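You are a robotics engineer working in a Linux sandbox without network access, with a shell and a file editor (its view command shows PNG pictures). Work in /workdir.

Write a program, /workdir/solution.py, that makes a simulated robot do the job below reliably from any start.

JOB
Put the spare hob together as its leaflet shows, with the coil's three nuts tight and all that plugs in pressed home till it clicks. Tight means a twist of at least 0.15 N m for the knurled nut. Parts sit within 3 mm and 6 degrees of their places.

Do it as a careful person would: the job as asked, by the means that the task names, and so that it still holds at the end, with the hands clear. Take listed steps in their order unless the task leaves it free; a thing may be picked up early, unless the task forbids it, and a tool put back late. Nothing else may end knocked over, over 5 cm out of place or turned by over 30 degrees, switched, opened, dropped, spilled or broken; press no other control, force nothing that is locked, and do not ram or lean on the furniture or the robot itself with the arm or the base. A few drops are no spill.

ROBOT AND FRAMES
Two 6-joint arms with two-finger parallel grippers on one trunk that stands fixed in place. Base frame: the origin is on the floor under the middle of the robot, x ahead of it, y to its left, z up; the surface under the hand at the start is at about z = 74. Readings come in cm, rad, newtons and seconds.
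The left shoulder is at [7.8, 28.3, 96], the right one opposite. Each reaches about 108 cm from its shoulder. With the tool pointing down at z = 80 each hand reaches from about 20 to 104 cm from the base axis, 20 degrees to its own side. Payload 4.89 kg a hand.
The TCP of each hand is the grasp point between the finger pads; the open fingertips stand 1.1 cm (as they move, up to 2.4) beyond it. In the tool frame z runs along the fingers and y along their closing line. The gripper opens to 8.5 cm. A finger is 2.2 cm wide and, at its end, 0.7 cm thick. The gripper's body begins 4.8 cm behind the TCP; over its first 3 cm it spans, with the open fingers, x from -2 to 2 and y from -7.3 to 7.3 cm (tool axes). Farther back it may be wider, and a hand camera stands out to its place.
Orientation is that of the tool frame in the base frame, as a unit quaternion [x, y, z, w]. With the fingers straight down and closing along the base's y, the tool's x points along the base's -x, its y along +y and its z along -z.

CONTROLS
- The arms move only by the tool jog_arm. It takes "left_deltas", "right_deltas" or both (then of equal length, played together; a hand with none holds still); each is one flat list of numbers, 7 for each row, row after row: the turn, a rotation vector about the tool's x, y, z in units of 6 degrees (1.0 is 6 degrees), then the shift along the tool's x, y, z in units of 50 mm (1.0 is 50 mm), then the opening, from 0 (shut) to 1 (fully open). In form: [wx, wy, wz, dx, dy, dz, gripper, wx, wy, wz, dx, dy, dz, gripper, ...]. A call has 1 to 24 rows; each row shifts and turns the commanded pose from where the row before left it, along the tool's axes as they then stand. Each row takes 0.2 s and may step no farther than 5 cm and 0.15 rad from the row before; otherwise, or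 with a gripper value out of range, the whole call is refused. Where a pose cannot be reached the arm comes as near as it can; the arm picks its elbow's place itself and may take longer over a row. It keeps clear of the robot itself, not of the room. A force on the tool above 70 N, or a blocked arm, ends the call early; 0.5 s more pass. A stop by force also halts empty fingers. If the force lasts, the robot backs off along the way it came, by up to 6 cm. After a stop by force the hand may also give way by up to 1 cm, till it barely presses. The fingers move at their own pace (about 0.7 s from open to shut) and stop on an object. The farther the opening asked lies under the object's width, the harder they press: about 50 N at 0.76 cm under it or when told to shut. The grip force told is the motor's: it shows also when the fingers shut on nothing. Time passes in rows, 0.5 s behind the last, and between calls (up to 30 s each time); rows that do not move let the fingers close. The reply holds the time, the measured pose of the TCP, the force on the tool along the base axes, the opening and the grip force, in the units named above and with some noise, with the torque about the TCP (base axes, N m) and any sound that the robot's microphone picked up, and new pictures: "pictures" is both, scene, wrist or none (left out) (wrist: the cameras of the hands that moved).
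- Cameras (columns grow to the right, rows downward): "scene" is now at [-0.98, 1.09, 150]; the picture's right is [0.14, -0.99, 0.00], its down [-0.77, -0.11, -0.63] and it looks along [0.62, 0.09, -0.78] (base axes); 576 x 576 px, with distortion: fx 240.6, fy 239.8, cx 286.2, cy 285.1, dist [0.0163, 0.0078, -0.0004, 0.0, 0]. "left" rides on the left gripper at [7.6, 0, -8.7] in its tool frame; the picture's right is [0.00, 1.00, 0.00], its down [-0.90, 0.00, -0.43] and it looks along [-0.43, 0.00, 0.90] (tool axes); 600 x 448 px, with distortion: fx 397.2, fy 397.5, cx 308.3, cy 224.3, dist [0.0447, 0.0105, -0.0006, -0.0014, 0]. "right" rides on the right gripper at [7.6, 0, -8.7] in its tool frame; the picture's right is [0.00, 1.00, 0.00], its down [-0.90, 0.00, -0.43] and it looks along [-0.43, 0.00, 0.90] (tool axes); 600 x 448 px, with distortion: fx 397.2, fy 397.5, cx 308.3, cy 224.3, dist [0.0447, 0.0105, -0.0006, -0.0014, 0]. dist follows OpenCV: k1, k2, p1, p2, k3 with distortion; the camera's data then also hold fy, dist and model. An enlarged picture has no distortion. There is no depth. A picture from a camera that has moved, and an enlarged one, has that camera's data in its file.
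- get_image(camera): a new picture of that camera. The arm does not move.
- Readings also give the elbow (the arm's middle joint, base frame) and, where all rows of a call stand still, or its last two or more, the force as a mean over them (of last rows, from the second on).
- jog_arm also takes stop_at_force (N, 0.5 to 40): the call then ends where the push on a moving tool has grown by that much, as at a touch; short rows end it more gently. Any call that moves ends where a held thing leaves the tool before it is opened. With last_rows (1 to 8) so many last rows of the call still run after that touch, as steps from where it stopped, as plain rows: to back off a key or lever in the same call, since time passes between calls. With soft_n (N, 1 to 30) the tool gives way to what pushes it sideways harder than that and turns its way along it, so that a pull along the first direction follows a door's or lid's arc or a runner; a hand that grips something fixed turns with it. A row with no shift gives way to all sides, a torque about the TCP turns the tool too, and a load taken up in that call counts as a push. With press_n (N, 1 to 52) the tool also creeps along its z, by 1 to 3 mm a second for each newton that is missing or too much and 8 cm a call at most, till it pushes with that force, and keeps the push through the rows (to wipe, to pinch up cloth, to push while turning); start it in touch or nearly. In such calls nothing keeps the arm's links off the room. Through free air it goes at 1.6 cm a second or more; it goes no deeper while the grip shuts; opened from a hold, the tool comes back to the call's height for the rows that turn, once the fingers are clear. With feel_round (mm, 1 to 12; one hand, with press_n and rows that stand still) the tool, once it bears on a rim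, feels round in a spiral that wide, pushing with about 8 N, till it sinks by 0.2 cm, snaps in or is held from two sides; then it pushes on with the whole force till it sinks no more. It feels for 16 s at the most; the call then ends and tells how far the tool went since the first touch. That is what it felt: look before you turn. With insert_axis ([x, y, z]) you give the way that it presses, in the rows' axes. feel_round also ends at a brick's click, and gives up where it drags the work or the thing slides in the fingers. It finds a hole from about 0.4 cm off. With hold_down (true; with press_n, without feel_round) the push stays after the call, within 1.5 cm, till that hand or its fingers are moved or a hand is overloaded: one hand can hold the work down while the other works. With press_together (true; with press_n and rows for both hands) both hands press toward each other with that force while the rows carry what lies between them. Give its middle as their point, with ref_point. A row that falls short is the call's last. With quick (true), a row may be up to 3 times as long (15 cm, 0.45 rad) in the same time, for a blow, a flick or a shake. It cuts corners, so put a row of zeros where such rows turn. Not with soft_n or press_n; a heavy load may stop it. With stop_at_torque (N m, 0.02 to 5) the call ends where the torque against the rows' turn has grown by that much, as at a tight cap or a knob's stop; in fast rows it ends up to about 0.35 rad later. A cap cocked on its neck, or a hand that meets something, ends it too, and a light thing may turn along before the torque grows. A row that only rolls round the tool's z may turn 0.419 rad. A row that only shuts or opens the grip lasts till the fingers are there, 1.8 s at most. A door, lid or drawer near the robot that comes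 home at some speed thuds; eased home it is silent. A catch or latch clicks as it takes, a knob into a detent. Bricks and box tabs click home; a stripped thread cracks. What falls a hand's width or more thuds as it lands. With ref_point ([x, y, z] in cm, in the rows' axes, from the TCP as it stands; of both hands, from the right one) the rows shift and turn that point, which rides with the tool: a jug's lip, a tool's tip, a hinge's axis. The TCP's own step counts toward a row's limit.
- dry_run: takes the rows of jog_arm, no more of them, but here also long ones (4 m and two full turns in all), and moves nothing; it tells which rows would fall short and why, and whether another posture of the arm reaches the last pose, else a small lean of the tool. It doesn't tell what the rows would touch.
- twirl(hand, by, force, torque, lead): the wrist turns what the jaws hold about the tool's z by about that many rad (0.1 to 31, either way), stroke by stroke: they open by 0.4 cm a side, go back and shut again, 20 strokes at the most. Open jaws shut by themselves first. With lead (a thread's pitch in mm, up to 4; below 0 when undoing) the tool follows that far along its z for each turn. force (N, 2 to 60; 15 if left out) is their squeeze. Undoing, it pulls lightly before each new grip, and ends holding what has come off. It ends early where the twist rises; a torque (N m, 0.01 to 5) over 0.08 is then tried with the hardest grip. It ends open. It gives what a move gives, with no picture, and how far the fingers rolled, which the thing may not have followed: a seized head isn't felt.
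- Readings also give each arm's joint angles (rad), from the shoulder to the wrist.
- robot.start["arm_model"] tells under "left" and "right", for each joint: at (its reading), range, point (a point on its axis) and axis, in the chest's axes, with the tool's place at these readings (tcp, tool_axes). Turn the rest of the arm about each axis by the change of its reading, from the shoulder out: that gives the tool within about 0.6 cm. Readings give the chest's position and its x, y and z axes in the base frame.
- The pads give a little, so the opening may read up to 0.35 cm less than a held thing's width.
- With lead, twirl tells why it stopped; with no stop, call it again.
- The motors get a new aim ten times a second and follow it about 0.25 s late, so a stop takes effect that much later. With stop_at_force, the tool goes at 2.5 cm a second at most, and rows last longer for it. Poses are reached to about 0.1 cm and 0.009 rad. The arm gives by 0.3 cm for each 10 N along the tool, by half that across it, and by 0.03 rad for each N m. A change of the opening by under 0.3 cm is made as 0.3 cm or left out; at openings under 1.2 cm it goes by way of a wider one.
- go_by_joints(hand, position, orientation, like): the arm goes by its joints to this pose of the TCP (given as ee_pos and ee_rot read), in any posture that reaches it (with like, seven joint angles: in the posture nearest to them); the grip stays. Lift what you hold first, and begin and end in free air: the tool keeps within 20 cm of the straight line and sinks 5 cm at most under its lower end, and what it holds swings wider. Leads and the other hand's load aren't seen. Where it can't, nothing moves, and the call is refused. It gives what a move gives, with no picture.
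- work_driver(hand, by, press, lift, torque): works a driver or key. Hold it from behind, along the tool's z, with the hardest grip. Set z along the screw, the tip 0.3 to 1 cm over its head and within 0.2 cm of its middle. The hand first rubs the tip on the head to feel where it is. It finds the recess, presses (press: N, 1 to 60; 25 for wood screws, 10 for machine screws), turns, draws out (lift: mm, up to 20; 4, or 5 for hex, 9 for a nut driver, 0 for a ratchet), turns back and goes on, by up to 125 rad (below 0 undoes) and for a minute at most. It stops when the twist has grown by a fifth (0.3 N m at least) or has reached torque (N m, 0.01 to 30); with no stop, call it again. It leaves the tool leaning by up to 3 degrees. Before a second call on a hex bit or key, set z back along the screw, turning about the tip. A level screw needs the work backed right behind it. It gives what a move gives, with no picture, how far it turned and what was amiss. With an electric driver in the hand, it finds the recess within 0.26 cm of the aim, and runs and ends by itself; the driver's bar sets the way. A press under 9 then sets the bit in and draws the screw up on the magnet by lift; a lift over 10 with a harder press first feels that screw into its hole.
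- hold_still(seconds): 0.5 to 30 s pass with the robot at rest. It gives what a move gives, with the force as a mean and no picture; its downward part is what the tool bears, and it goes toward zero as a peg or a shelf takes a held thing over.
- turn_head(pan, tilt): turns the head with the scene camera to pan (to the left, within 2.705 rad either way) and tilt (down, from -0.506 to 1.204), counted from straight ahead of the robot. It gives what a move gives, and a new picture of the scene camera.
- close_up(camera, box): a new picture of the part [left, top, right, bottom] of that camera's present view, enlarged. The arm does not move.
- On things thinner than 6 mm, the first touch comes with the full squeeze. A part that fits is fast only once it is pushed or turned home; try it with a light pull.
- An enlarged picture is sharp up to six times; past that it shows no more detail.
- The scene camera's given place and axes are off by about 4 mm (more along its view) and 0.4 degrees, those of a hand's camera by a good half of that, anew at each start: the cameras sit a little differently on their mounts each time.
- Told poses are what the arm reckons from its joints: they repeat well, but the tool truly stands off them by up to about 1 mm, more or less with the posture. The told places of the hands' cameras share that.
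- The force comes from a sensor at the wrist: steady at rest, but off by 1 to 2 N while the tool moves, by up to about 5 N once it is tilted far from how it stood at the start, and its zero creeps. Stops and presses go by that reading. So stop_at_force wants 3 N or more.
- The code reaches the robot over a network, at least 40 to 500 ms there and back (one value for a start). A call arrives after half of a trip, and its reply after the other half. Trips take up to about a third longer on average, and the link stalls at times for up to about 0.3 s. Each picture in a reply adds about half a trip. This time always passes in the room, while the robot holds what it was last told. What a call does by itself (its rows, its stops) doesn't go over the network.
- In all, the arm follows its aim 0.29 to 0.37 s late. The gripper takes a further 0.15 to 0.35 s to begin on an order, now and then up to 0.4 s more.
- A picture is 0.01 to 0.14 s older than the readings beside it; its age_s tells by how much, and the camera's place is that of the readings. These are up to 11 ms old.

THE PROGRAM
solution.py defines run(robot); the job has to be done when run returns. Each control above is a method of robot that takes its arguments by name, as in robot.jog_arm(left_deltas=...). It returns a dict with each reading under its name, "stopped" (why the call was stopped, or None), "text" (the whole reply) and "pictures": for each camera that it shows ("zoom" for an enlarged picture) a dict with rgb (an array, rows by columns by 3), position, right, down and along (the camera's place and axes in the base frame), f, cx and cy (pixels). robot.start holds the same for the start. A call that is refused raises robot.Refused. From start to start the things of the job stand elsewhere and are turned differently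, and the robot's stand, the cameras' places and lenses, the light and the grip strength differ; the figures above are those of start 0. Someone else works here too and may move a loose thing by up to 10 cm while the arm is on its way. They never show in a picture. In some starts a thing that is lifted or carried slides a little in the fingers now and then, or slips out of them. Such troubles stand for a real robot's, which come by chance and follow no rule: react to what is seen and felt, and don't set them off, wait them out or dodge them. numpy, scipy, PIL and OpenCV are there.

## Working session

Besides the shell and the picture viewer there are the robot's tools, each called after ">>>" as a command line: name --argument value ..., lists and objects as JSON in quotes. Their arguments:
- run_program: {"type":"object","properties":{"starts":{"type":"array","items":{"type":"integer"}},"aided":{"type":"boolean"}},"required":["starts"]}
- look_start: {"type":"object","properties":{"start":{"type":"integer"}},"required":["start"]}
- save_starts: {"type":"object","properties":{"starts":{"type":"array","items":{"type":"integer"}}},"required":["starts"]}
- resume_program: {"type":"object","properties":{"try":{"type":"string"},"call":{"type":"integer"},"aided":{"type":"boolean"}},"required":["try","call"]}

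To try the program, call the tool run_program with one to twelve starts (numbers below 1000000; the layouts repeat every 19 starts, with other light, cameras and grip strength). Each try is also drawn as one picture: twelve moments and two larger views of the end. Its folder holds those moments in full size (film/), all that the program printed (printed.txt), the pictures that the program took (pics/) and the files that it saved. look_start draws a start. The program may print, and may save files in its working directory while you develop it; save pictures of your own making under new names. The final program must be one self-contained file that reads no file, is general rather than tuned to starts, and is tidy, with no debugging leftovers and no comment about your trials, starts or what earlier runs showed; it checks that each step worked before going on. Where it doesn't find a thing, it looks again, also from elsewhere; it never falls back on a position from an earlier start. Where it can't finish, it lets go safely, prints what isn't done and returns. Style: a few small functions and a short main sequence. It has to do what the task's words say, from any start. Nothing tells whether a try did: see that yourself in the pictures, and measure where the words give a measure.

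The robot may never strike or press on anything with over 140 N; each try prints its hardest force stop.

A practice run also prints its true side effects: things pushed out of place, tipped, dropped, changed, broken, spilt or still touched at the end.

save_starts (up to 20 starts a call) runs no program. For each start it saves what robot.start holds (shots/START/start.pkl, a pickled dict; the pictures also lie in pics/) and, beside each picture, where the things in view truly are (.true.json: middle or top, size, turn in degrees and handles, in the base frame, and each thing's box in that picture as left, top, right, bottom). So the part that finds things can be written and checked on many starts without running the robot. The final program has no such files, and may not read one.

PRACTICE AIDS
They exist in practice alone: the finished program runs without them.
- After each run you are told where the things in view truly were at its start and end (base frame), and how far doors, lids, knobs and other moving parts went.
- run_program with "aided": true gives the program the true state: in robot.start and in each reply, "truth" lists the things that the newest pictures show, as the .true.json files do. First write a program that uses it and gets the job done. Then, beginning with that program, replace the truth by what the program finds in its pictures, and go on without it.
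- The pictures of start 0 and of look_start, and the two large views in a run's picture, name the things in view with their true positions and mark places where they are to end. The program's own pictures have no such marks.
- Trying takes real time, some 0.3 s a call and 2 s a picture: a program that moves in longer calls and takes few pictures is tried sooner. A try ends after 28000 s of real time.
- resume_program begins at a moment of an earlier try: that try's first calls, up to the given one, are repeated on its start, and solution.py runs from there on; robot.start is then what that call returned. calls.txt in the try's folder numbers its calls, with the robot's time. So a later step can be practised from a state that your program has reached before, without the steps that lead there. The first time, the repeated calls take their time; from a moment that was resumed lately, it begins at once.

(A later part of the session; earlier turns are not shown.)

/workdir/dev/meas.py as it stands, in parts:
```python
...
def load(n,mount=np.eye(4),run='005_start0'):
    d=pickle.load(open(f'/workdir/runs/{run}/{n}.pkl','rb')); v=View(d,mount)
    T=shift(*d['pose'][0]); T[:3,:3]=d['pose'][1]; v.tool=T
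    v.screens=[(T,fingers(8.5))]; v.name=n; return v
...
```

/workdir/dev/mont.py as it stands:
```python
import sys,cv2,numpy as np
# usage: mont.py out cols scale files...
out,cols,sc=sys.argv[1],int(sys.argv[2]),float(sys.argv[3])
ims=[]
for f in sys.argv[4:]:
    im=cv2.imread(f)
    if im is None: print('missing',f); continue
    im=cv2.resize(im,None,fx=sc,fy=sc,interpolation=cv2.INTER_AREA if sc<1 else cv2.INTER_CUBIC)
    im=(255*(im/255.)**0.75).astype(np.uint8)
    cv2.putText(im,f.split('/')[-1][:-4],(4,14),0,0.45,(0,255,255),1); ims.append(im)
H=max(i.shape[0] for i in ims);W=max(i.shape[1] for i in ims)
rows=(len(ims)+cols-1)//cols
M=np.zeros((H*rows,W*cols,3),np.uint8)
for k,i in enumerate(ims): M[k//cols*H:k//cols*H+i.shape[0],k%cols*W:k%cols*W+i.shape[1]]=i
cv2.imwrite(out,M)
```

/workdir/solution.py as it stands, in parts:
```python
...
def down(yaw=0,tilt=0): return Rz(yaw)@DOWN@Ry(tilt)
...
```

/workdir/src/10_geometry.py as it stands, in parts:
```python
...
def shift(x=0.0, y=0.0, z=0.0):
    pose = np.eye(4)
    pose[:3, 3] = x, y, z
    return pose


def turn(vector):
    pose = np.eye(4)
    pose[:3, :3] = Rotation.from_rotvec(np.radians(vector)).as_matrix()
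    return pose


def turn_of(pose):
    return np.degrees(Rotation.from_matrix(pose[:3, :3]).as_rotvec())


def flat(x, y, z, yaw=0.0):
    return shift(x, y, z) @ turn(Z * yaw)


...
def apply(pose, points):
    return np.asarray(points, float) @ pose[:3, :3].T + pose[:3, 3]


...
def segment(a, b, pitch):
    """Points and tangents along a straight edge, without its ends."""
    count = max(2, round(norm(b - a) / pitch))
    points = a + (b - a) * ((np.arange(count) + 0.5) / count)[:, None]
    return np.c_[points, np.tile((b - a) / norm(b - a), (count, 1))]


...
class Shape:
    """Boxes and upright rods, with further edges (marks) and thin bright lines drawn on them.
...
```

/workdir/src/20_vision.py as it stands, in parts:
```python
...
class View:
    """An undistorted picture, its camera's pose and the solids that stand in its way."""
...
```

View /workdir/tmp/a.png

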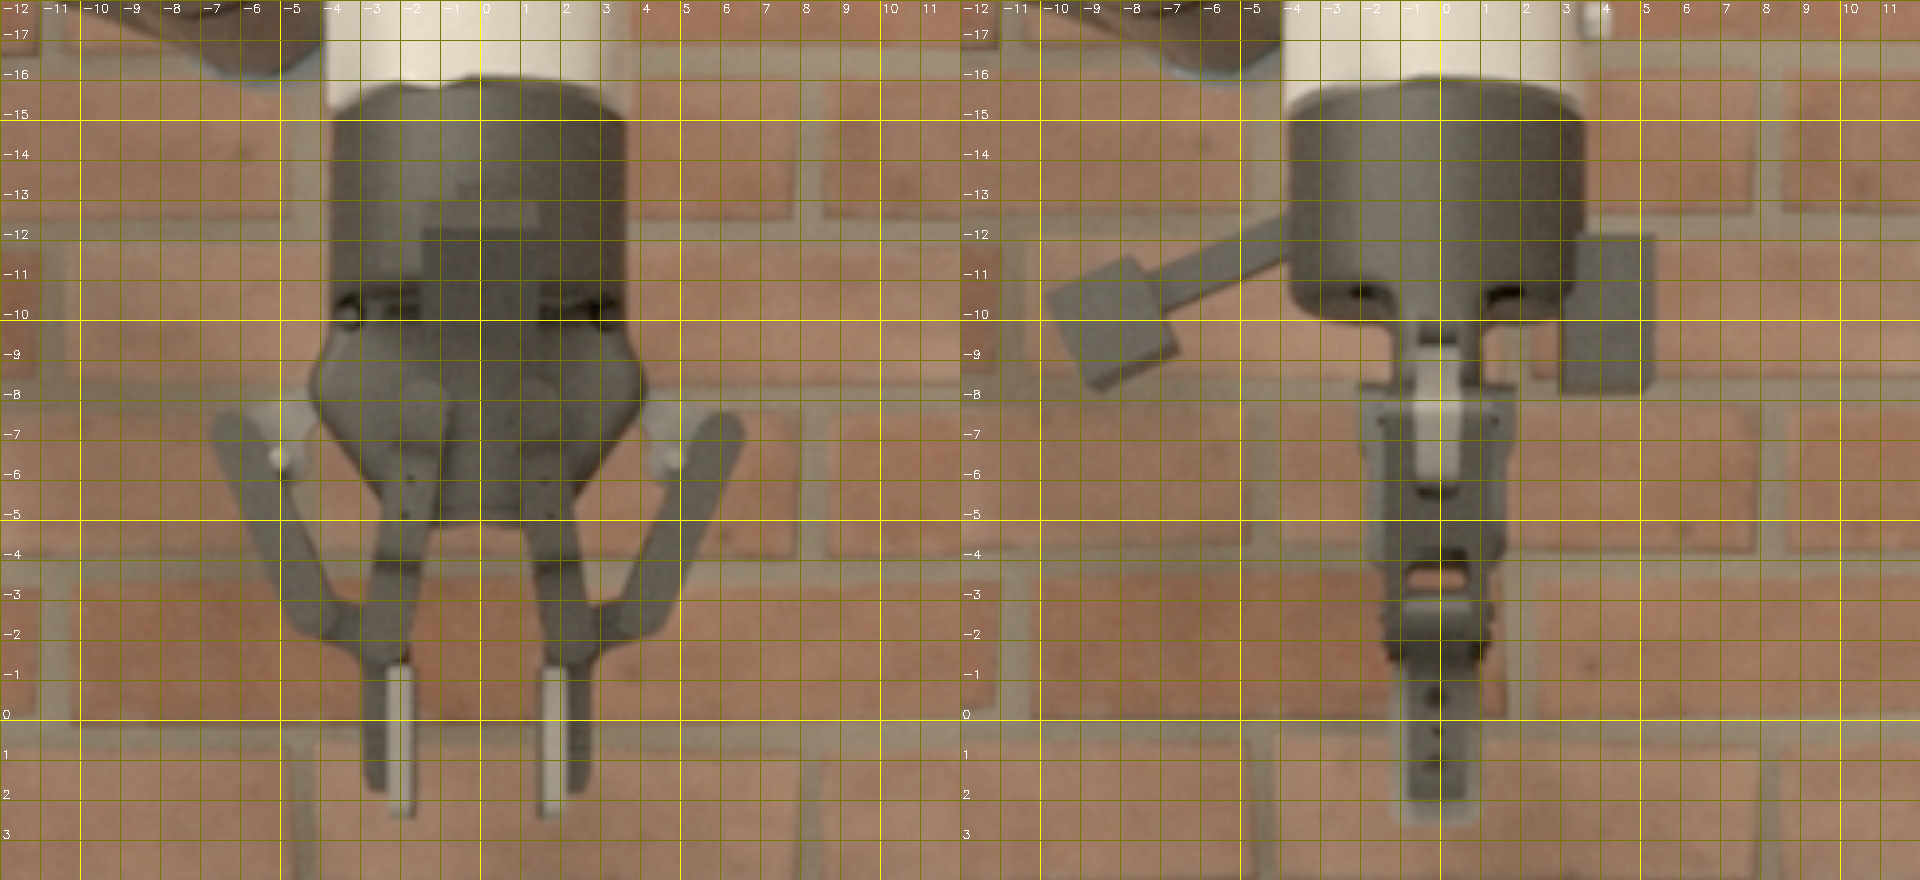

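```bash
cd /workdir
cat tmp/d1.py tmp/d2.py tmp/d3.py tmp/d4.py tmp/cal.py | cut -c1-330
```

```text
exec(open('dev/meas.py').read())
ML,MR,TB=pickle.load(open('tmp/mounts.pkl','rb'))
ims=[]
def go(name,n,mt,fn,par,T,show=(1,),**k):
    vs=[load(f'{name}_{i}',mt) for i in n]; print(name,end=' ')
    sh,T=dims(vs,fn,par,T,**k); ims.extend(draw(vs[i],[(sh,T)]) for i in show)
def centre(name,mt,z,col):
    v=load(name,mt); m=col(v.rgb); ys,xs=np.nonzero(m); return v.ground([xs.mean(),ys.mean()],z)
go('choke',range(3),ML,lambda d,z0,z1,dt,di,zt:Shape([rod(0,0,z0,z1,d)],[circle(0,0,zt,dt),circle(0,0,zt,di)]),dict(d=3,z0=.2,z1=1.2,dt=2.6,di=1.5,zt=1.4),flat(47.6,14.1,74),free=(0,1),show=(0,1))
go('nut',range(3),ML,lambda d,z0,z1,dt,di,zt,d0:Shape([rod(0,0,z0,z1,d),rod(0,0,0,z0,d0)],[circle(0,0,zt,dt),circle(0,0,zt,di)]),dict(d=2.05,z0=.3,z1=1.3,dt=1.85,di=.6,zt=1.4,d0=1.4),flat(45.5,-8.3,74),free=(0,1))
go('spacer',range(2),MR,lambda d,h,di:Shape([rod(0,0,0,h,d)],[circle(0,0,h,di)]),dict(d=1.6,h=2.8,di=.8),flat(50.2,-20.1,74),free=(0,1))
go('relay',range(3),MR,lambda l,w,h,s:Shape([box(0,0,0,h,l,w)],[rectangle(0,0,s,l,w)]),dict(l=2,w=1.6,h=1.8,s=.8),flat(48.4,-26.1,74,-9))
go('filt',range(3),MR,lambda l,w,h,a,d:Shape([box(0,0,0,h,l,w)],[circle(a,0,0,d),circle(-a,0,0,d)]),dict(l=2.6,w=1.2,h=1.7,a=.7,d=.35),flat(49.8,-30.4,74.6,62)@turn(X*90)@shift(0,0,-.85),free=(0,1,2,5))
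c=centre('red_0',MR,75,lambda i:i[...,0]>2*i[...,1])
go('red',range(3),MR,lambda d,h:Shape([rod(0,0,0,h,d)]),dict(d=1.5,h=1.3),flat(*c[:2],74),free=(0,1))
c=centre('knob_0',MR,75.5,lambda i:i.max(2)<80)
go('knob',range(3),MR,lambda d,h,dt,h1:Shape([rod(0,0,0,h1,d)],[circle(0,0,h,dt)]),dict(d=2.8,h=1.6,dt=2.6,h1=1.5),flat(*c[:2],74),free=(0,1))
go('fan',range(2),MR,lambda l,h,a,d,D,hub,hh:Shape([box(0,0,0,h,l,l)],[circle(i*a,j*a,h,d) for i in(-1,1) for j in(-1,1)]+[circle(0,0,h,D),circle(0,0,hh,hub)]),dict(l=5,h=1.5,a=1.95,d=.55,D=4.4,hub=1.8,hh=1.5),flat(67.8,-12.7,74,96))
go('sink',[1,2,3],MR,lambda l,w,t,f,h,a,d:Shape([box(0,0,0,t,l,w)]+[box(0,y,t,h,f,.17) for y in np.linspace(-1,1,6)*(w/2-.085)],[circle(i*a,0,t,d) for i in(-1,1)]),dict(l=6,w=2.8,t=.4,f=3.4,h=2.4,a=2.4,d=.55),flat(92.6,-28.7,74,5),show=(0,1))
c=centre('coil_1',MR,75,lambda i:i[...,0]>2*i[...,1])
go('coil',[1,2,3],MR,lambda D,t,Do,Di,h,b,hb,pn,hp,a,d:Shape([rod(0,0,0,t,D),rod(0,0,t,hb,b),rod(0,0,hb,hp,pn)],[circle(0,0,h,Do),circle(0,0,h,Di)]+[circle(a*np.cos(k),a*np.sin(k),t,d) for k in np.radians([0,120,240])]),dict(D=11,t=.4,Do=10.6,Di=5.2,h=1,b=2,hb=1.1,pn=.5,hp=1.7,a=8.6,d=.75),flat(*c[:2],74,-9),show=(0,),reaches=(.
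save(ims,4,.6)
exec(open('dev/meas.py').read())
ML,MR,TB=pickle.load(open('tmp/mounts.pkl','rb'))
ims=[]; ZL=74.17
def go(names,mt,fn,par,T,show=(1,),**k):
    vs=[load(n,mt) for n in names]; print(names[0],end=' ')
    sh,T=dims(vs,fn,par,T,**k); ims.extend(draw(vs[i],[(sh,T)]) for i in show); return T
def N(n,l): return [f'{n}_{i}' for i in l]
W=(.6,.4,.3,.2,.12,.08)
go(N('coil',[1,2,3])+N('boss',[0,1]),MR,lambda D,t,Do,Di,h,b,hb,pn,hp,a,d,ta:Shape([rod(0,0,0,t,D),rod(0,0,t,hb,b),rod(0,0,hb,hp,pn)],[circle(0,0,h,Do),circle(0,0,h,Di)]+[circle(a*np.cos(k),a*np.sin(k),ta,d) for k in np.radians([0,120,240])]),dict(D=11.2,t=.5,Do=11,Di=5.2,h=1.1,b=2,hb=1.1,pn=.5,hp=1.6,a=8.6,d=.75,ta=.4),flat(80.
def ctl(L,Wd,z1,t,l,w,bx,bl,bw,bh,px,pw,ph,sd,sh,a,d):
    return Shape([box(0,0,z1,z1+t,L,Wd),box(0,0,0,z1,l,w),box(bx,0,z1+t,bh,bl,bw),box(px,0,z1+t,ph,pw,pw),rod(px,0,ph,sh,sd)],[circle(a,0,0,d),circle(-a,0,0,d)])
T=flat(45.6,25.2,75.2+.17,45)@turn(X*100)@shift(0,0,-3.45)
go(N('ctl',range(5)),ML,ctl,dict(L=12.4,Wd=3.2,z1=1.2,t=.16,l=10,w=1.8,bx=-3,bl=3.6,bw=2,bh=4.9,px=4,pw=1.5,ph=2.5,sd=.5,sh=6.8,a=4,d=.35),T,free=range(6),show=(0,1,3,4),reaches=W)
def cov(L,Wd,h,rw,rh,gy,cy,D1,D2,hx,hy,hd,wx,wl,ww):
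    return Shape([box(0,0,0,h,L,Wd),box(L/2-rw/2,0,h,rh,rw,Wd)],[segment(np.array([gy,-Wd/2,h]),np.array([gy,Wd/2,h]),.4),circle(hx,hy,h,hd),rectangle(hx,wx,h,wl,ww),circle(cy,0,h,D1-.22,.3),circle(cy,0,h,D1+.22,.3),circle(cy,0,h,D2-.12,.3),circle(cy,0,h,D2+.12,.3)],pitch=.4)
go(N('cover',range(5))+N('ridge',range(3)),ML,cov,dict(L=23.8,Wd=20,h=5.6,rw=1.8,rh=7.4,gy=-6.2,cy=1.5,D1=14,D2=6,hx=-9,hy=-4,hd=1,wx=3,wl=1.8,ww=3.2),flat(75.9,46.7,ZL,177),show=(0,1,5),reaches=(1,.8)+W)
def fus(d,l,c): return Shape([rod(0,0,-l/2,l/2,d)],[circle(0,0,s*c,d) for s in(-1,1)])
T=go(N('fuse',[1,2,3,4]),ML,fus,dict(d=.63,l=3.2,c=1.05),flat(60.8,47.8,75.2+.17,-90)@turn(Y*90)@turn(Y*9),free=range(5),show=(0,1,3)); print(T[:3,2])
save(ims,4,.6)
exec(open('tmp/d2.py').read().split("W=(.6")[0])
W=(.3,.2,.12,.08,.05)
go(N('coil',[1,2,3])+N('boss',[0,1]),MR,lambda D,t,Do,Di,h,b,hb,pn,hp,a,d,ta:Shape([rod(0,0,0,t,D),rod(0,0,t,hb,b),rod(0,0,hb,hp,pn)],[circle(0,0,h,Do),circle(0,0,h,Di),circle(0,0,t,Di)]+[circle(a*np.cos(k),a*np.sin(k),ta,d) for k in np.radians([0,120,240])]),dict(D=12,t=.4,Do=11.6,Di=5.6,h=1.1,b=2.2,hb=1.1,pn=.55,hp=1.7,a=8.8,d
def fus(d,l,c): return Shape([rod(0,0,-l/2,l/2,d)],[circle(0,0,s*c,d) for s in(-1,1)])
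T=go(N('fuse',[1,2,3,4]),ML,fus,dict(d=.63,l=3.2,c=1.05),flat(60.8,47.8,75.2+.17,-90)@turn(Y*90)@turn(Y*-9),free=range(5),show=(1,2,3),reaches=(.2,.12,.08,.05)); print(T[:3,2])
TB2=TB@shift(.1,0,0)
def clips(x,y,l,w,h,H,g,e,f):
    return Shape([b for s in(-1,1) for b in(box(x,s*y,0,h,l,w),box(x+g,s*(y-.15),h,H,.3,.8),box(x-g,s*(y-.15),h,H,.3,.8),box(x,s*e,h,H,2*g+.3,f))])
go(N('clip',range(4)),ML,clips,dict(x=-4.6,y=1.5,l=1.4,w=1.2,h=1.2,H=1.8,g=.5,e=1.85,f=.3),TB2,free=(),show=(0,1,2),reaches=(.2,.12,.08,.05))
def pegs(ch,cd,fh,fd,sh,sd,ph,pd,c,pinh,pind):
    return Shape([rod(0,6,0,ch,cd),rod(3.8,8.2,0,fh,fd),rod(7.8,4.2,0,fh,fd),rod(7.2,-3.2,0,sh,sd),rod(7.2,-8,0,sh,sd)]+[rod(c+8.8*np.cos(k),8.8*np.sin(k),0,ph,pd) for k in np.radians([0,120,240])]+[rod(x,y,0,pinh,pind) for x,y in[(0,.7),(0,-.7),(4,.5),(4,-.5),(-.6,-5.1),(-.6,-6.9),(2.9,-5.1),(2.9,-6.9),(-10.2,4),(-10.2,-4)]])
vs=[load(n,ML) for n in N('far',range(4))+N('near',range(2))]
sh=pegs(1.7,.9,1.4,.4,1,.4,4.4,.6,-.2,.7,.24)
ims+=[draw(vs[i],[(sh,TB2)]) for i in(0,1,4)]
save(ims,3,.75)
exec(open('tmp/d2.py').read().split("W=(.6")[0])
W=(.3,.2,.12,.08,.05)
go(N('coil',[1,2,3]),MR,lambda D,t,Do,Di,h,a,bx,by,d,ta:Shape([rod(0,0,0,t,D)],[circle(0,0,h+.02,Do),circle(0,0,h,Di)]+[circle(x,y,ta,d,.05) for x,y in[(a,0),(bx,by),(bx,-by)]],plain=[rod(0,0,.5,1.09,11.5)]),dict(D=12.2,t=.4,Do=11.7,Di=6,h=1.11,a=7.7,bx=-4.4,by=7.6,d=.66,ta=.35),flat(81.36,-9.75,74,-9.7),show=(0,1),reaches=W)
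TB2=TB@shift(.1,0,0)
go(N('far',range(4))+N('near',range(2))+N('cal',range(10)),ML,lambda a,bx,by,h,d:Shape([rod(x,y,0,h,d) for x,y in[(a,0),(bx,by),(bx,-by)]]),dict(a=8.6,bx=-3.7,by=7.7,h=4.4,d=.6),TB2,free=(),show=(0,4),reaches=(.5,)+W)
go(N('far',range(4))+N('near',range(2))+N('cal',range(10)),ML,lambda cx,L,Wd,h,t,L0,W0,z0,z1:Shape([box(cx,0,z0,z1,L0,W0)],[rectangle(cx,0,h,L,Wd),rectangle(cx,0,h,L-2*t,Wd-2*t)],plain=[box(cx,0,z1,h-.02,L-.05,Wd-.05)],pitch=.3),dict(cx=-1.3,L=23,Wd=19.2,h=.7,t=.25,L0=23.8,W0=20,z0=-1.17,z1=-.7),TB2,free=(),show=(1,4),reaches=(.
go(N('fuse',[1,2,4])+['ridge_0'],ML,lambda L,Wd,t,a,l,h,H,g:Shape([box(0,0,0,t,Wd,L)]+[box(0,s*a,t,h,Wd,l) for s in(-1,1)]+[box(i*(Wd/4+g/4),s*a,h,H,Wd/2-g/2,l) for s in(-1,1) for i in(-1,1)],plain=[box(0,0,.95,1.55,.6,3.2)]),dict(L=4.6,Wd=2,t=.2,a=1.25,l=.6,h=.9,H=1.25,g=.85),flat(60.85,47.72,74.22),free=(0,1,5),show=(1,2),reac
v=load('mill_0',MR); m=((v.rgb[...,0]>2*v.rgb[...,2])&(v.rgb[...,1]>.55*v.rgb[...,0])).astype(np.uint8)
n,_,st,c=cv2.connectedComponentsWithStats(m)
for k in range(1,n):
    if 2000<st[k,4]<8000:
        go(N('mill',[0,1]),MR,lambda d,z0,z1,di:Shape([rod(0,0,z0,z1,d)],[circle(0,0,z1,di)]),dict(d=2.1,z0=.4,z1=1.35,di=.6),flat(*v.ground(c[k],75.2)[:2],74),free=(0,1),show=())
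v=load('cal_0'); ims.append(cv2.resize(draw(v,[])[270:,:200],None,fx=2.5,fy=2.5,interpolation=cv2.INTER_CUBIC))
save(ims,3,.75)
exec(open('dev/meas.py').read())
np.set_printoptions(precision=3,suppress=True,linewidth=160)
F=np.array([[-10.45,0,2.25,10.74],[-.5,-6.2,1.93,3.36],[.1,0,1.52,2.95],[.1,6.2,3.5,3.5],[3.1,-6.2,1.93,3.36],[4.25,0,1.93,2.32],[7.6,-5.75,3.07,6.38],[6.0,6.4,5.4,5.4],[-4.7,0,1.8,4.7]])
N=12
def pts(F):
    out=[]
    for x,y,l,w in F:
        c=np.array([[1,1,0],[-1,1,0],[-1,-1,0],[1,-1,0]])*[l/2,w/2,0]+[x,y,0]
        for i in range(4): out.append(segment(c[i-1],c[i],norm(c[i]-c[i-1])/N))
    return np.vstack(out)
vs=[load(f'board_top{i}',run='003_start0') for i in range(6)]+[load(f'cal_{i}') for i in range(10)]+[load(f'near_{i}') for i in range(2)]+[load(f'far_{i}') for i in range(4)]
T0=flat(73.64,13.38,74.5,-.3)
def M(p): return shift(*p[:3])@turn(p[3:6])
p=np.r_[np.zeros(12),F.ravel()]
occl=[box(-4.7,s*1.6,0,1.8,1.5,1.3) for s in(-1,1)]
for reach in(.4,.3,.15,.1):
    T=nudged(T0,p[6:12]); P=pts(p[12:].reshape(-1,4)); sh=Shape(lines=[P],plain=occl); tree=cKDTree(P[:,:3])
    ms=[]
    for v in vs:
        v.pose=v.told@M(p); m=match(v,sh,T,reach); ms.append((tree.query(m[0])[1],m))
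    def res(q):
        T=nudged(T0,q[6:12]); P=pts(q[12:].reshape(-1,4)); o=[]
        for v,(i,m) in zip(vs,ms):
            v.pose=v.told@M(q); o.append(misfit(v,T,(P[i,:3],)+m[1:])*m[3])
        G=q[12:].reshape(-1,4)
        return np.r_[np.concatenate(o),(G[2,0]-.1)*10,G[2,1]*10,(G[5,1]-G[0,1])*10]
    r=least_squares(res,p,loss='cauchy',f_scale=reach/3); p=r.x
    print(reach,'mount',p[:6],'board',p[6:12],np.median(abs(r.fun)))
T=nudged(T0,p[6:12]); F=p[12:].reshape(-1,4)
# per view free pose, refine frames
print(T[:3,3]);print(F)
sh=Shape(lines=[pts(F)],plain=occl)
for v in vs:
    v.pose=v.told@M(p); T2,s=fit([v],sh,T,np.array([1,1,1,3,3,3.]),(.2,.1,.07,.05))
    print(v.name,(T2-T)[:3,3],turn_of(T2@inv(T)),round(s,2))
pickle.dump((p,T,F),open('tmp/cal0.pkl','wb'))
```

```bash
cd /workdir && R=runs/005_start0; python3 dev/mont.py tmp/a.png 4 0.8 $R/knob_0.png $R/knob_1.png $R/red_1.png $R/nut_1.png $R/choke_1.png $R/relay_1.png $R/filt_1.png $R/sink_1.png $R/coil_1.png $R/ctl_1.png $R/cal_1.png $R/clip_1.png
```

```text
(no output)
```

View /workdir/tmp/a.png

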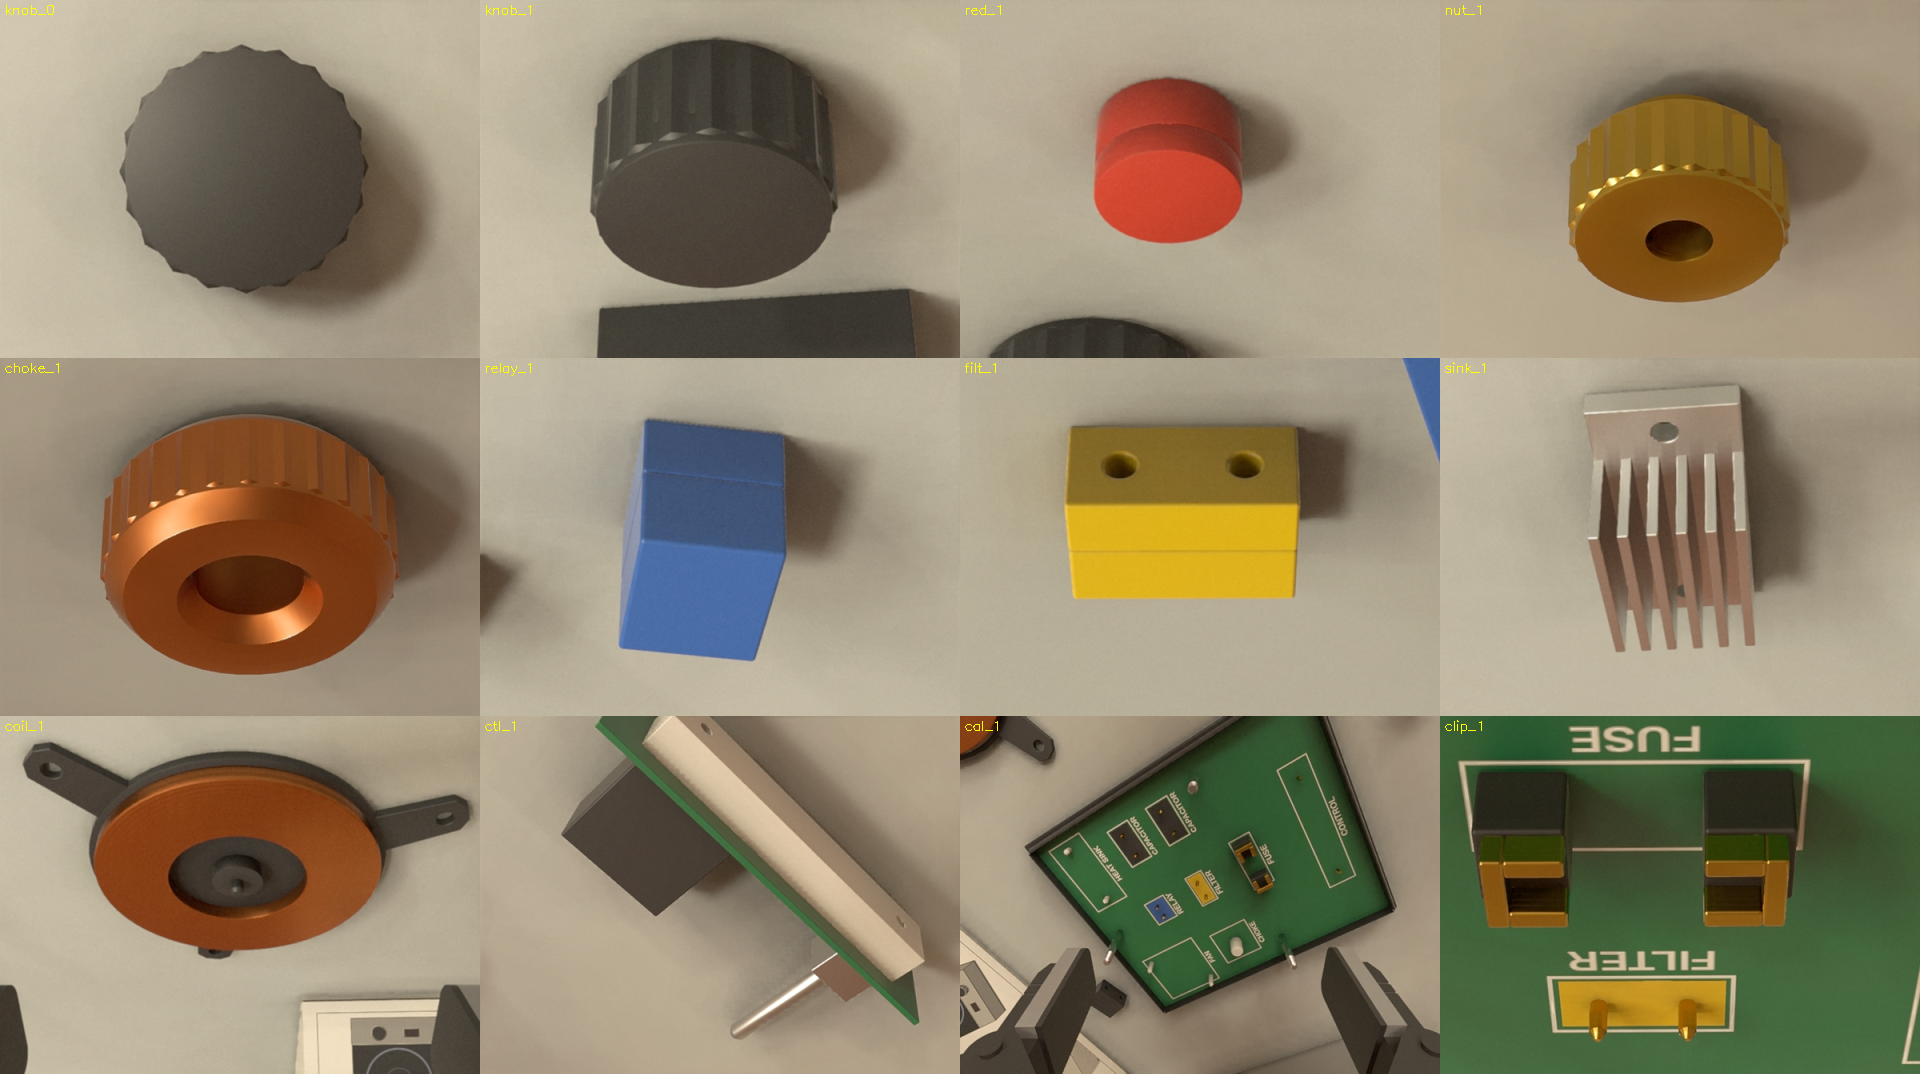

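```bash
cd /workdir && ls src && cat runs/006_start0/calls.txt | head -30 && python3 - <<'E'
import pickle
d=pickle.load(open('shots/0/start.pkl','rb'))
print([k for k in d]); print({k:(v if k!='rgb' else v.shape) for k,v in d['pictures']['left'].items()})
print(open('shots/0/pics/000_scene.true.json').read()[:1500])
E
ls shots/0/pics
```

```text
10_geometry.py
20_vision.py
1 1.9 s jog_arm
2 3.7 s jog_arm
3 5.7 s jog_arm
4 5.9 s close_up
5 6.1 s close_up
6 8.6 s jog_arm
7 8.8 s close_up
8 9.0 s close_up
9 11.9 s jog_arm
10 12.1 s close_up
11 12.4 s close_up
12 14.9 s jog_arm
13 15.0 s close_up
14 15.3 s close_up
15 16.4 s jog_arm
16 17.4 s jog_arm
17 18.4 s jog_arm
18 19.4 s jog_arm
19 20.3 s jog_arm
20 21.3 s jog_arm
21 22.3 s jog_arm
22 23.3 s jog_arm
23 24.3 s jog_arm
24 25.3 s jog_arm
25 26.2 s jog_arm
26 27.2 s jog_arm
27 28.2 s jog_arm
28 29.2 s jog_arm
29 32.4 s jog_arm
30 34.2 s jog_arm
['stopped', 'text', 'time', 'left_ee_pos', 'left_ee_rot', 'left_force', 'left_torque', 'left_finger_gap', 'left_gripper_force', 'left_joint angles', 'left_elbow', 'right_ee_pos', 'right_ee_rot', 'right_force', 'right_torque', 'right_finger_gap', 'right_gripper_force', 'right_joint angles', 'right_elbow', 'chest position', 'chest axes', 'head pan, tilt', 'pictures', 'arm_model']
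{'position': array([ 48.15,  34.97, 107.58]), 'right': array([9.e-04, 1.e+00, 9.e-04]), 'down': array([ 0.9018, -0.0012,  0.4322]), 'along': array([ 4.322e-01,  4.000e-04, -9.018e-01]), 'f': 397.2, 'cx': 308.3, 'cy': 224.3, 'fy': 397.5, 'dist': array([ 0.0447,  0.0105, -0.0006, -0.0014,  0.    ]), 'model': 'radial', 'age_s': 0.029, 'rgb': (448, 600, 3)}
{"time_s": 0.0, "things": [{"name": "fan", "centre": [67.8, -12.7, 74.7], "size": [5.0, 5.0, 1.5], "yaw": 96.0, "tilt": 0, "foot_top_z": [74.0, 75.5], "box": [334, 270, 348, 282]}, {"name": "heat sink", "centre": [92.6, -28.7, 75.2], "size": [6.0, 2.8, 2.4], "yaw": -175.0, "tilt": 0, "foot_top_z": [74.0, 76.4], "box": [371, 236, 380, 247]}, {"name": "copper choke", "centre": [47.6, 14.1, 74.7], "size": [3.0, 3.0, 1.4], "yaw": -77.0, "tilt": 0, "foot_top_z": [74.0, 75.4], "box": [265, 304, 273, 313]}, {"name": "copper coil", "centre": [82.4, -9.9, 74.9], "size": [17.0, 14.8, 1.7], "yaw": -99.0, "tilt": 0, "foot_top_z": [74.0, 75.7], "box": [314, 242, 352, 266]}, {"name": "white spacer", "centre": [50.2, -20.1, 75.4], "size": [1.6, 1.6, 2.8], "yaw": -115.0, "tilt": 0, "foot_top_z": [74.0, 76.8], "box": [359, 309, 365, 316]}, {"name": "white spacer", "centre": [84.5, -32.2, 75.4], "size": [1.6, 1.6, 2.8], "yaw": -63.0, "tilt": 0, "foot_top_z": [74.0, 76.8], "box": [382, 249, 388, 256]}, {"name": "white spacer", "centre": [82.5, -25.7, 75.4], "size": [1.6, 1.6, 2.8], "yaw": 78.0, "tilt": 0, "foot_top_z": [74.0, 76.8], "box": [368, 251, 374, 258]}, {"name": "glass-topped cover", "centre": [75.9, 46.7, 77.7], "size": [20.0, 23.8, 7.4], "yaw": 87.0, "tilt": 0, "foot_top_z": [74.0, 81.4], "box": [172, 224, 240, 272]}, {"name": "black capacitor", "centre": [87.8, 19.0, 74.8], "size": [3.0, 1.6, 2.2], "yaw": 105.0, "tilt": 90, "foot_top_z":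 [74.0, 75.6], "box": [271, 235, 278, 241]}, {
000_left.json
000_left.png
000_left.true.json
000_right.json
000_right.png
000_right.true.json
000_scene.json
000_scene.png
000_scene.true.json
```

```bash
cd /workdir && cat > src/30_hand.py <<'E'


# ---------------------------------------------------------------- the arms

WIDE = 8.5
DOWN = turn(Y * 180)
CAMERA = shift(7.6, 0, -8.7) @ turn(Y * -25.6) @ turn(Z * 90)


def fingertip(gap):
    """How far the fingertips stand beyond the TCP."""
    return np.sqrt(5.75 ** 2 - (gap / 2 - 0.567) ** 2) - 3.3


def fingers(gap):
    """Pads, their backing and the knuckles, in the tool's axes."""
    tip = fingertip(gap)
    return [box(0, side * (gap / 2 + out), tip - far, tip - near, length, width) for side in (-1, 1)
            for out, far, near, length, width in ((0.35, 3.8, 0, 2.2, 0.7), (1.0, 4, 0.6, 1.4, 0.7),
                                                  (1.5, 7, 4, 2.8, 3.0))]


def finger_edges(gap):
    tip, edges = fingertip(gap), []
    for side in (-1, 1):
        for x, ends in ((1.092, [(0.652, 0.46), (0.652, 3.5)]), (1.092, [(0.146, 1.1), (0.146, 3.5)]),
                        (1.092, [(0.1, 0.36), (0.55, 0.36)]), (1.092, [(0.2, 3.768), (0.55, 3.768)]),
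                        (-1.092, [(-0.009, 0.8), (-0.009, 3.4)])):
            edges.append(segment(*(np.array([x, side * (gap / 2 + out), tip - back]) for out, back in ends), 0.07))
    return Shape(marks=edges)


def posture(sign, pose):
    """The three wrist joints' places and the last joint's roll for a tool pose; None where it is out of reach."""
    shoulder = np.array([6, 42 * sign, 96])
    last = pose[:3, 3] - 24.18 * pose[:3, 2]
    out = last - shoulder
    if norm(out[:2]) < 25:
        return None
    heading = np.arctan2(out[1], out[0]) + sign * np.arcsin(13.4 / norm(out[:2]))
    across = np.array([-np.sin(heading), np.cos(heading), 0])
    link = np.cross(pose[:3, 2], across)
    link /= norm(link)
    middle = last - 10.03 * link
    first = middle + 12.7 * sign * across
    if not 22 < norm(first - shoulder) < 81.2:
        return None
    return np.array([first, middle, last]), np.degrees(np.arctan2(link @ pose[:3, 1], -link @ pose[:3, 0]))


def eyeing(point, distance, yaw, slant):
    """The tool pose whose camera looks at a point, heading along yaw and slanting so far from straight down."""
    return flat(*point, yaw) @ turn(Y * (180 - slant)) @ turn(Z * 90) @ shift(z=-distance) @ inv(CAMERA)


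class Hand:
    """One arm with its gripper and its camera."""

    def __init__(self, robot, side, sign):
        self.robot, self.side, self.sign = robot, side, sign
        self.reply, self.opening = robot.start, WIDE
        self.lens = robot.start["pictures"][side]
        self.mount = np.eye(4)
        self.clicked = False

    def reading(self, name):
        return self.reply[f"{self.side}_{name}"]

    @property
    def gap(self):
        return self.reading("finger_gap")

    @property
    def pose(self):
        pose = shift(*self.reading("ee_pos"))
        pose[:3, :3] = Rotation.from_quat(self.reading("ee_rot")).as_matrix()
        return pose

    def order(self, control, **arguments):
        self.reply = getattr(self.robot, control)(**arguments)
        self.clicked |= "click" in str(self.reply.get("sound"))
        return self.reply["stopped"]

    def jog(self, poses, **options):
        """Run through these poses, one to a row. Returns why it stopped early, if it did."""
        steps = [inv(before) @ after for before, after in zip([self.pose] + poses, poses)]
        rows = np.array([[*turn_of(step) / 6, *step[:3, 3] / 5, self.opening / WIDE] for step in steps])
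        for first in range(0, len(rows), 24):
            deltas = {f"{self.side}_deltas": rows[first:first + 24].ravel().tolist()}
            if self.order("jog_arm", pictures="none", **deltas, **options):
                return self.reply["stopped"]
        return None

    def way(self, start, end, stride):
        """Poses on a straight line, rolling the way round that the last joint allows."""
        postures = [posture(self.sign, pose) for pose in (start, end)]
        roll, end_roll = [found[1] for found in postures] if all(postures) else (0, 0)
        swing = turn_of(turn(Z * roll) @ inv(start) @ end @ turn(Z * -end_roll))
        offset = end[:3, 3] - start[:3, 3]
        count = int(max(norm(offset) / stride, (norm(swing) + abs(end_roll - roll)) / min(8, 3 * stride))) + 1
        return [shift(*share * offset) @ start @ turn(Z * -roll) @ turn(share * swing)
                @ turn(Z * (roll + share * (end_roll - roll))) for share in np.arange(1, count + 1) / count]

    def move(self, *targets, stride=4.0, **options):
        poses = []
        for start, end in zip((self.pose,) + targets, targets):
            poses += poses[-1:] + self.way(start, end, stride)
        return self.jog(poses, **options)

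    def settle(self, target):
        """Come as near to a pose as the arm can be aimed."""
        for _ in range(3):
            if abs(target[:3, 3] - self.pose[:3, 3]).max() < 0.06 and norm(turn_of(inv(self.pose) @ target)) < 0.35:
                return
            self.move(target, stride=1.0)

    def grip(self, opening):
        self.opening = float(np.clip(opening, 0, WIDE))
        self.jog([self.pose] * 2)

    def look(self, points=None):
        """A picture of the hand's camera, enlarged to these points."""
        size = np.array(self.lens["rgb"].shape[1::-1])
        low, high = np.zeros(2), size
        if points is not None:
            local = apply(inv(self.pose @ CAMERA), points)
            pixels = [self.lens["cx"], self.lens["cy"]] + self.lens["f"] * local[:, :2] / np.maximum(local[:, 2:], 1)
            low = np.clip(pixels.min(0) - 15, 0, size - 100)
            high = np.clip(pixels.max(0) + 15, low + 100, size)
        picture = self.robot.close_up(camera=self.side, box=[int(edge) for edge in (*low, *high)])["pictures"]["zoom"]
        return View(picture, self.mount, [(self.pose, fingers(self.gap))])
E
cat > dev/build.py <<'E'
# usage: build.py [extra files...]  -> solution.py ; modules named on the command line with a leading '-' are left out
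import sys,glob,os
skip=[a[1:] for a in sys.argv[1:] if a.startswith('-')]
files=[f for f in sorted(glob.glob('/workdir/src/*.py')) if not any(os.path.basename(f).startswith(s) for s in skip)]+[a for a in sys.argv[1:] if not a.startswith('-')]
src=''.join(open(f).read() for f in files)
compile(src,'solution.py','exec')
open('/workdir/solution.py','w').write(src); print(len(src.splitlines()),'lines')
E
cat > dev/sweep.py <<'E'

import pickle
def run(robot):
    L,R=Hand(robot,'left',1),Hand(robot,'right',-1)
    out=[]
    def shot(h,name,pts=None):
        v=h.look(pts); out.append(dict(name=name,side=h.side,rgb=v.rgb.astype(np.uint8),told=v.told,f=v.f,centre=v.centre,tool=h.pose,gap=h.gap))
    def go(h,x,y,yaw,slant):
        T=eyeing([x,y,112],0,yaw,slant)
        if posture(h.sign,T) is None: print('unreach',h.side,x,y)
        s=h.move(T)
        e=norm(h.pose[:3,3]-T[:3,3])
        if s or e>.3: print(h.side,x,y,s,e)
    def cal(h):
        for g in(2,5,8.5):
            h.grip(g); shot(h,'cal',apply(h.pose,finger_edges(h.gap).edges[:,:3]))
    go(R,42,-35,0,0); cal(R)
    for x,y,s in((42,-35,0),(60,-35,12),(72,-35,25),(72,-8,25),(60,-8,12),(42,-8,0)):
        go(R,x,y,0,s); shot(R,'sw')
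    go(R,35,-45,0,25)
    go(L,42,20,0,0); cal(L)
    for x,y,w,s in((42,20,0,0),(60,20,0,12),(72,20,0,25),(72,24,70,35),(50,24,90,35)):
        go(L,x,y,w,s); shot(L,'sw')
    pickle.dump(out,open('sweep.pkl','wb'))
E
python3 dev/build.py dev/sweep.py && python3 - <<'E'
exec(open('/workdir/solution.py').read())
np.set_printoptions(precision=2,suppress=True)
print(CAMERA); print(eyeing([50,0,100],0,0,25.6)); print(posture(1,flat(55.67,34.98,98.73)@DOWN), posture(1,flat(55.67,34.98,98.73,30)@DOWN)[1],posture(1,flat(55.67,34.98,98.73)@DOWN@turn(Z*30))[1])
E
```

```text
416 lines
[[ 0.   -0.9  -0.43  7.6 ]
 [ 1.    0.    0.    0.  ]
 [ 0.   -0.43  0.9  -8.7 ]
 [ 0.    0.    0.    1.  ]]
[[-1.   0.  -0.  57.6]
 [ 0.   1.   0.   0. ]
 [ 0.  -0.  -1.  91.3]
 [ 0.   0.   0.   1. ]]
(array([[ 44.08,  46.27, 122.91],
       [ 45.72,  33.68, 122.91],
       [ 55.67,  34.98, 122.91]]), np.float64(7.448815968605212)) -22.551184031394783 37.44881596860522
```

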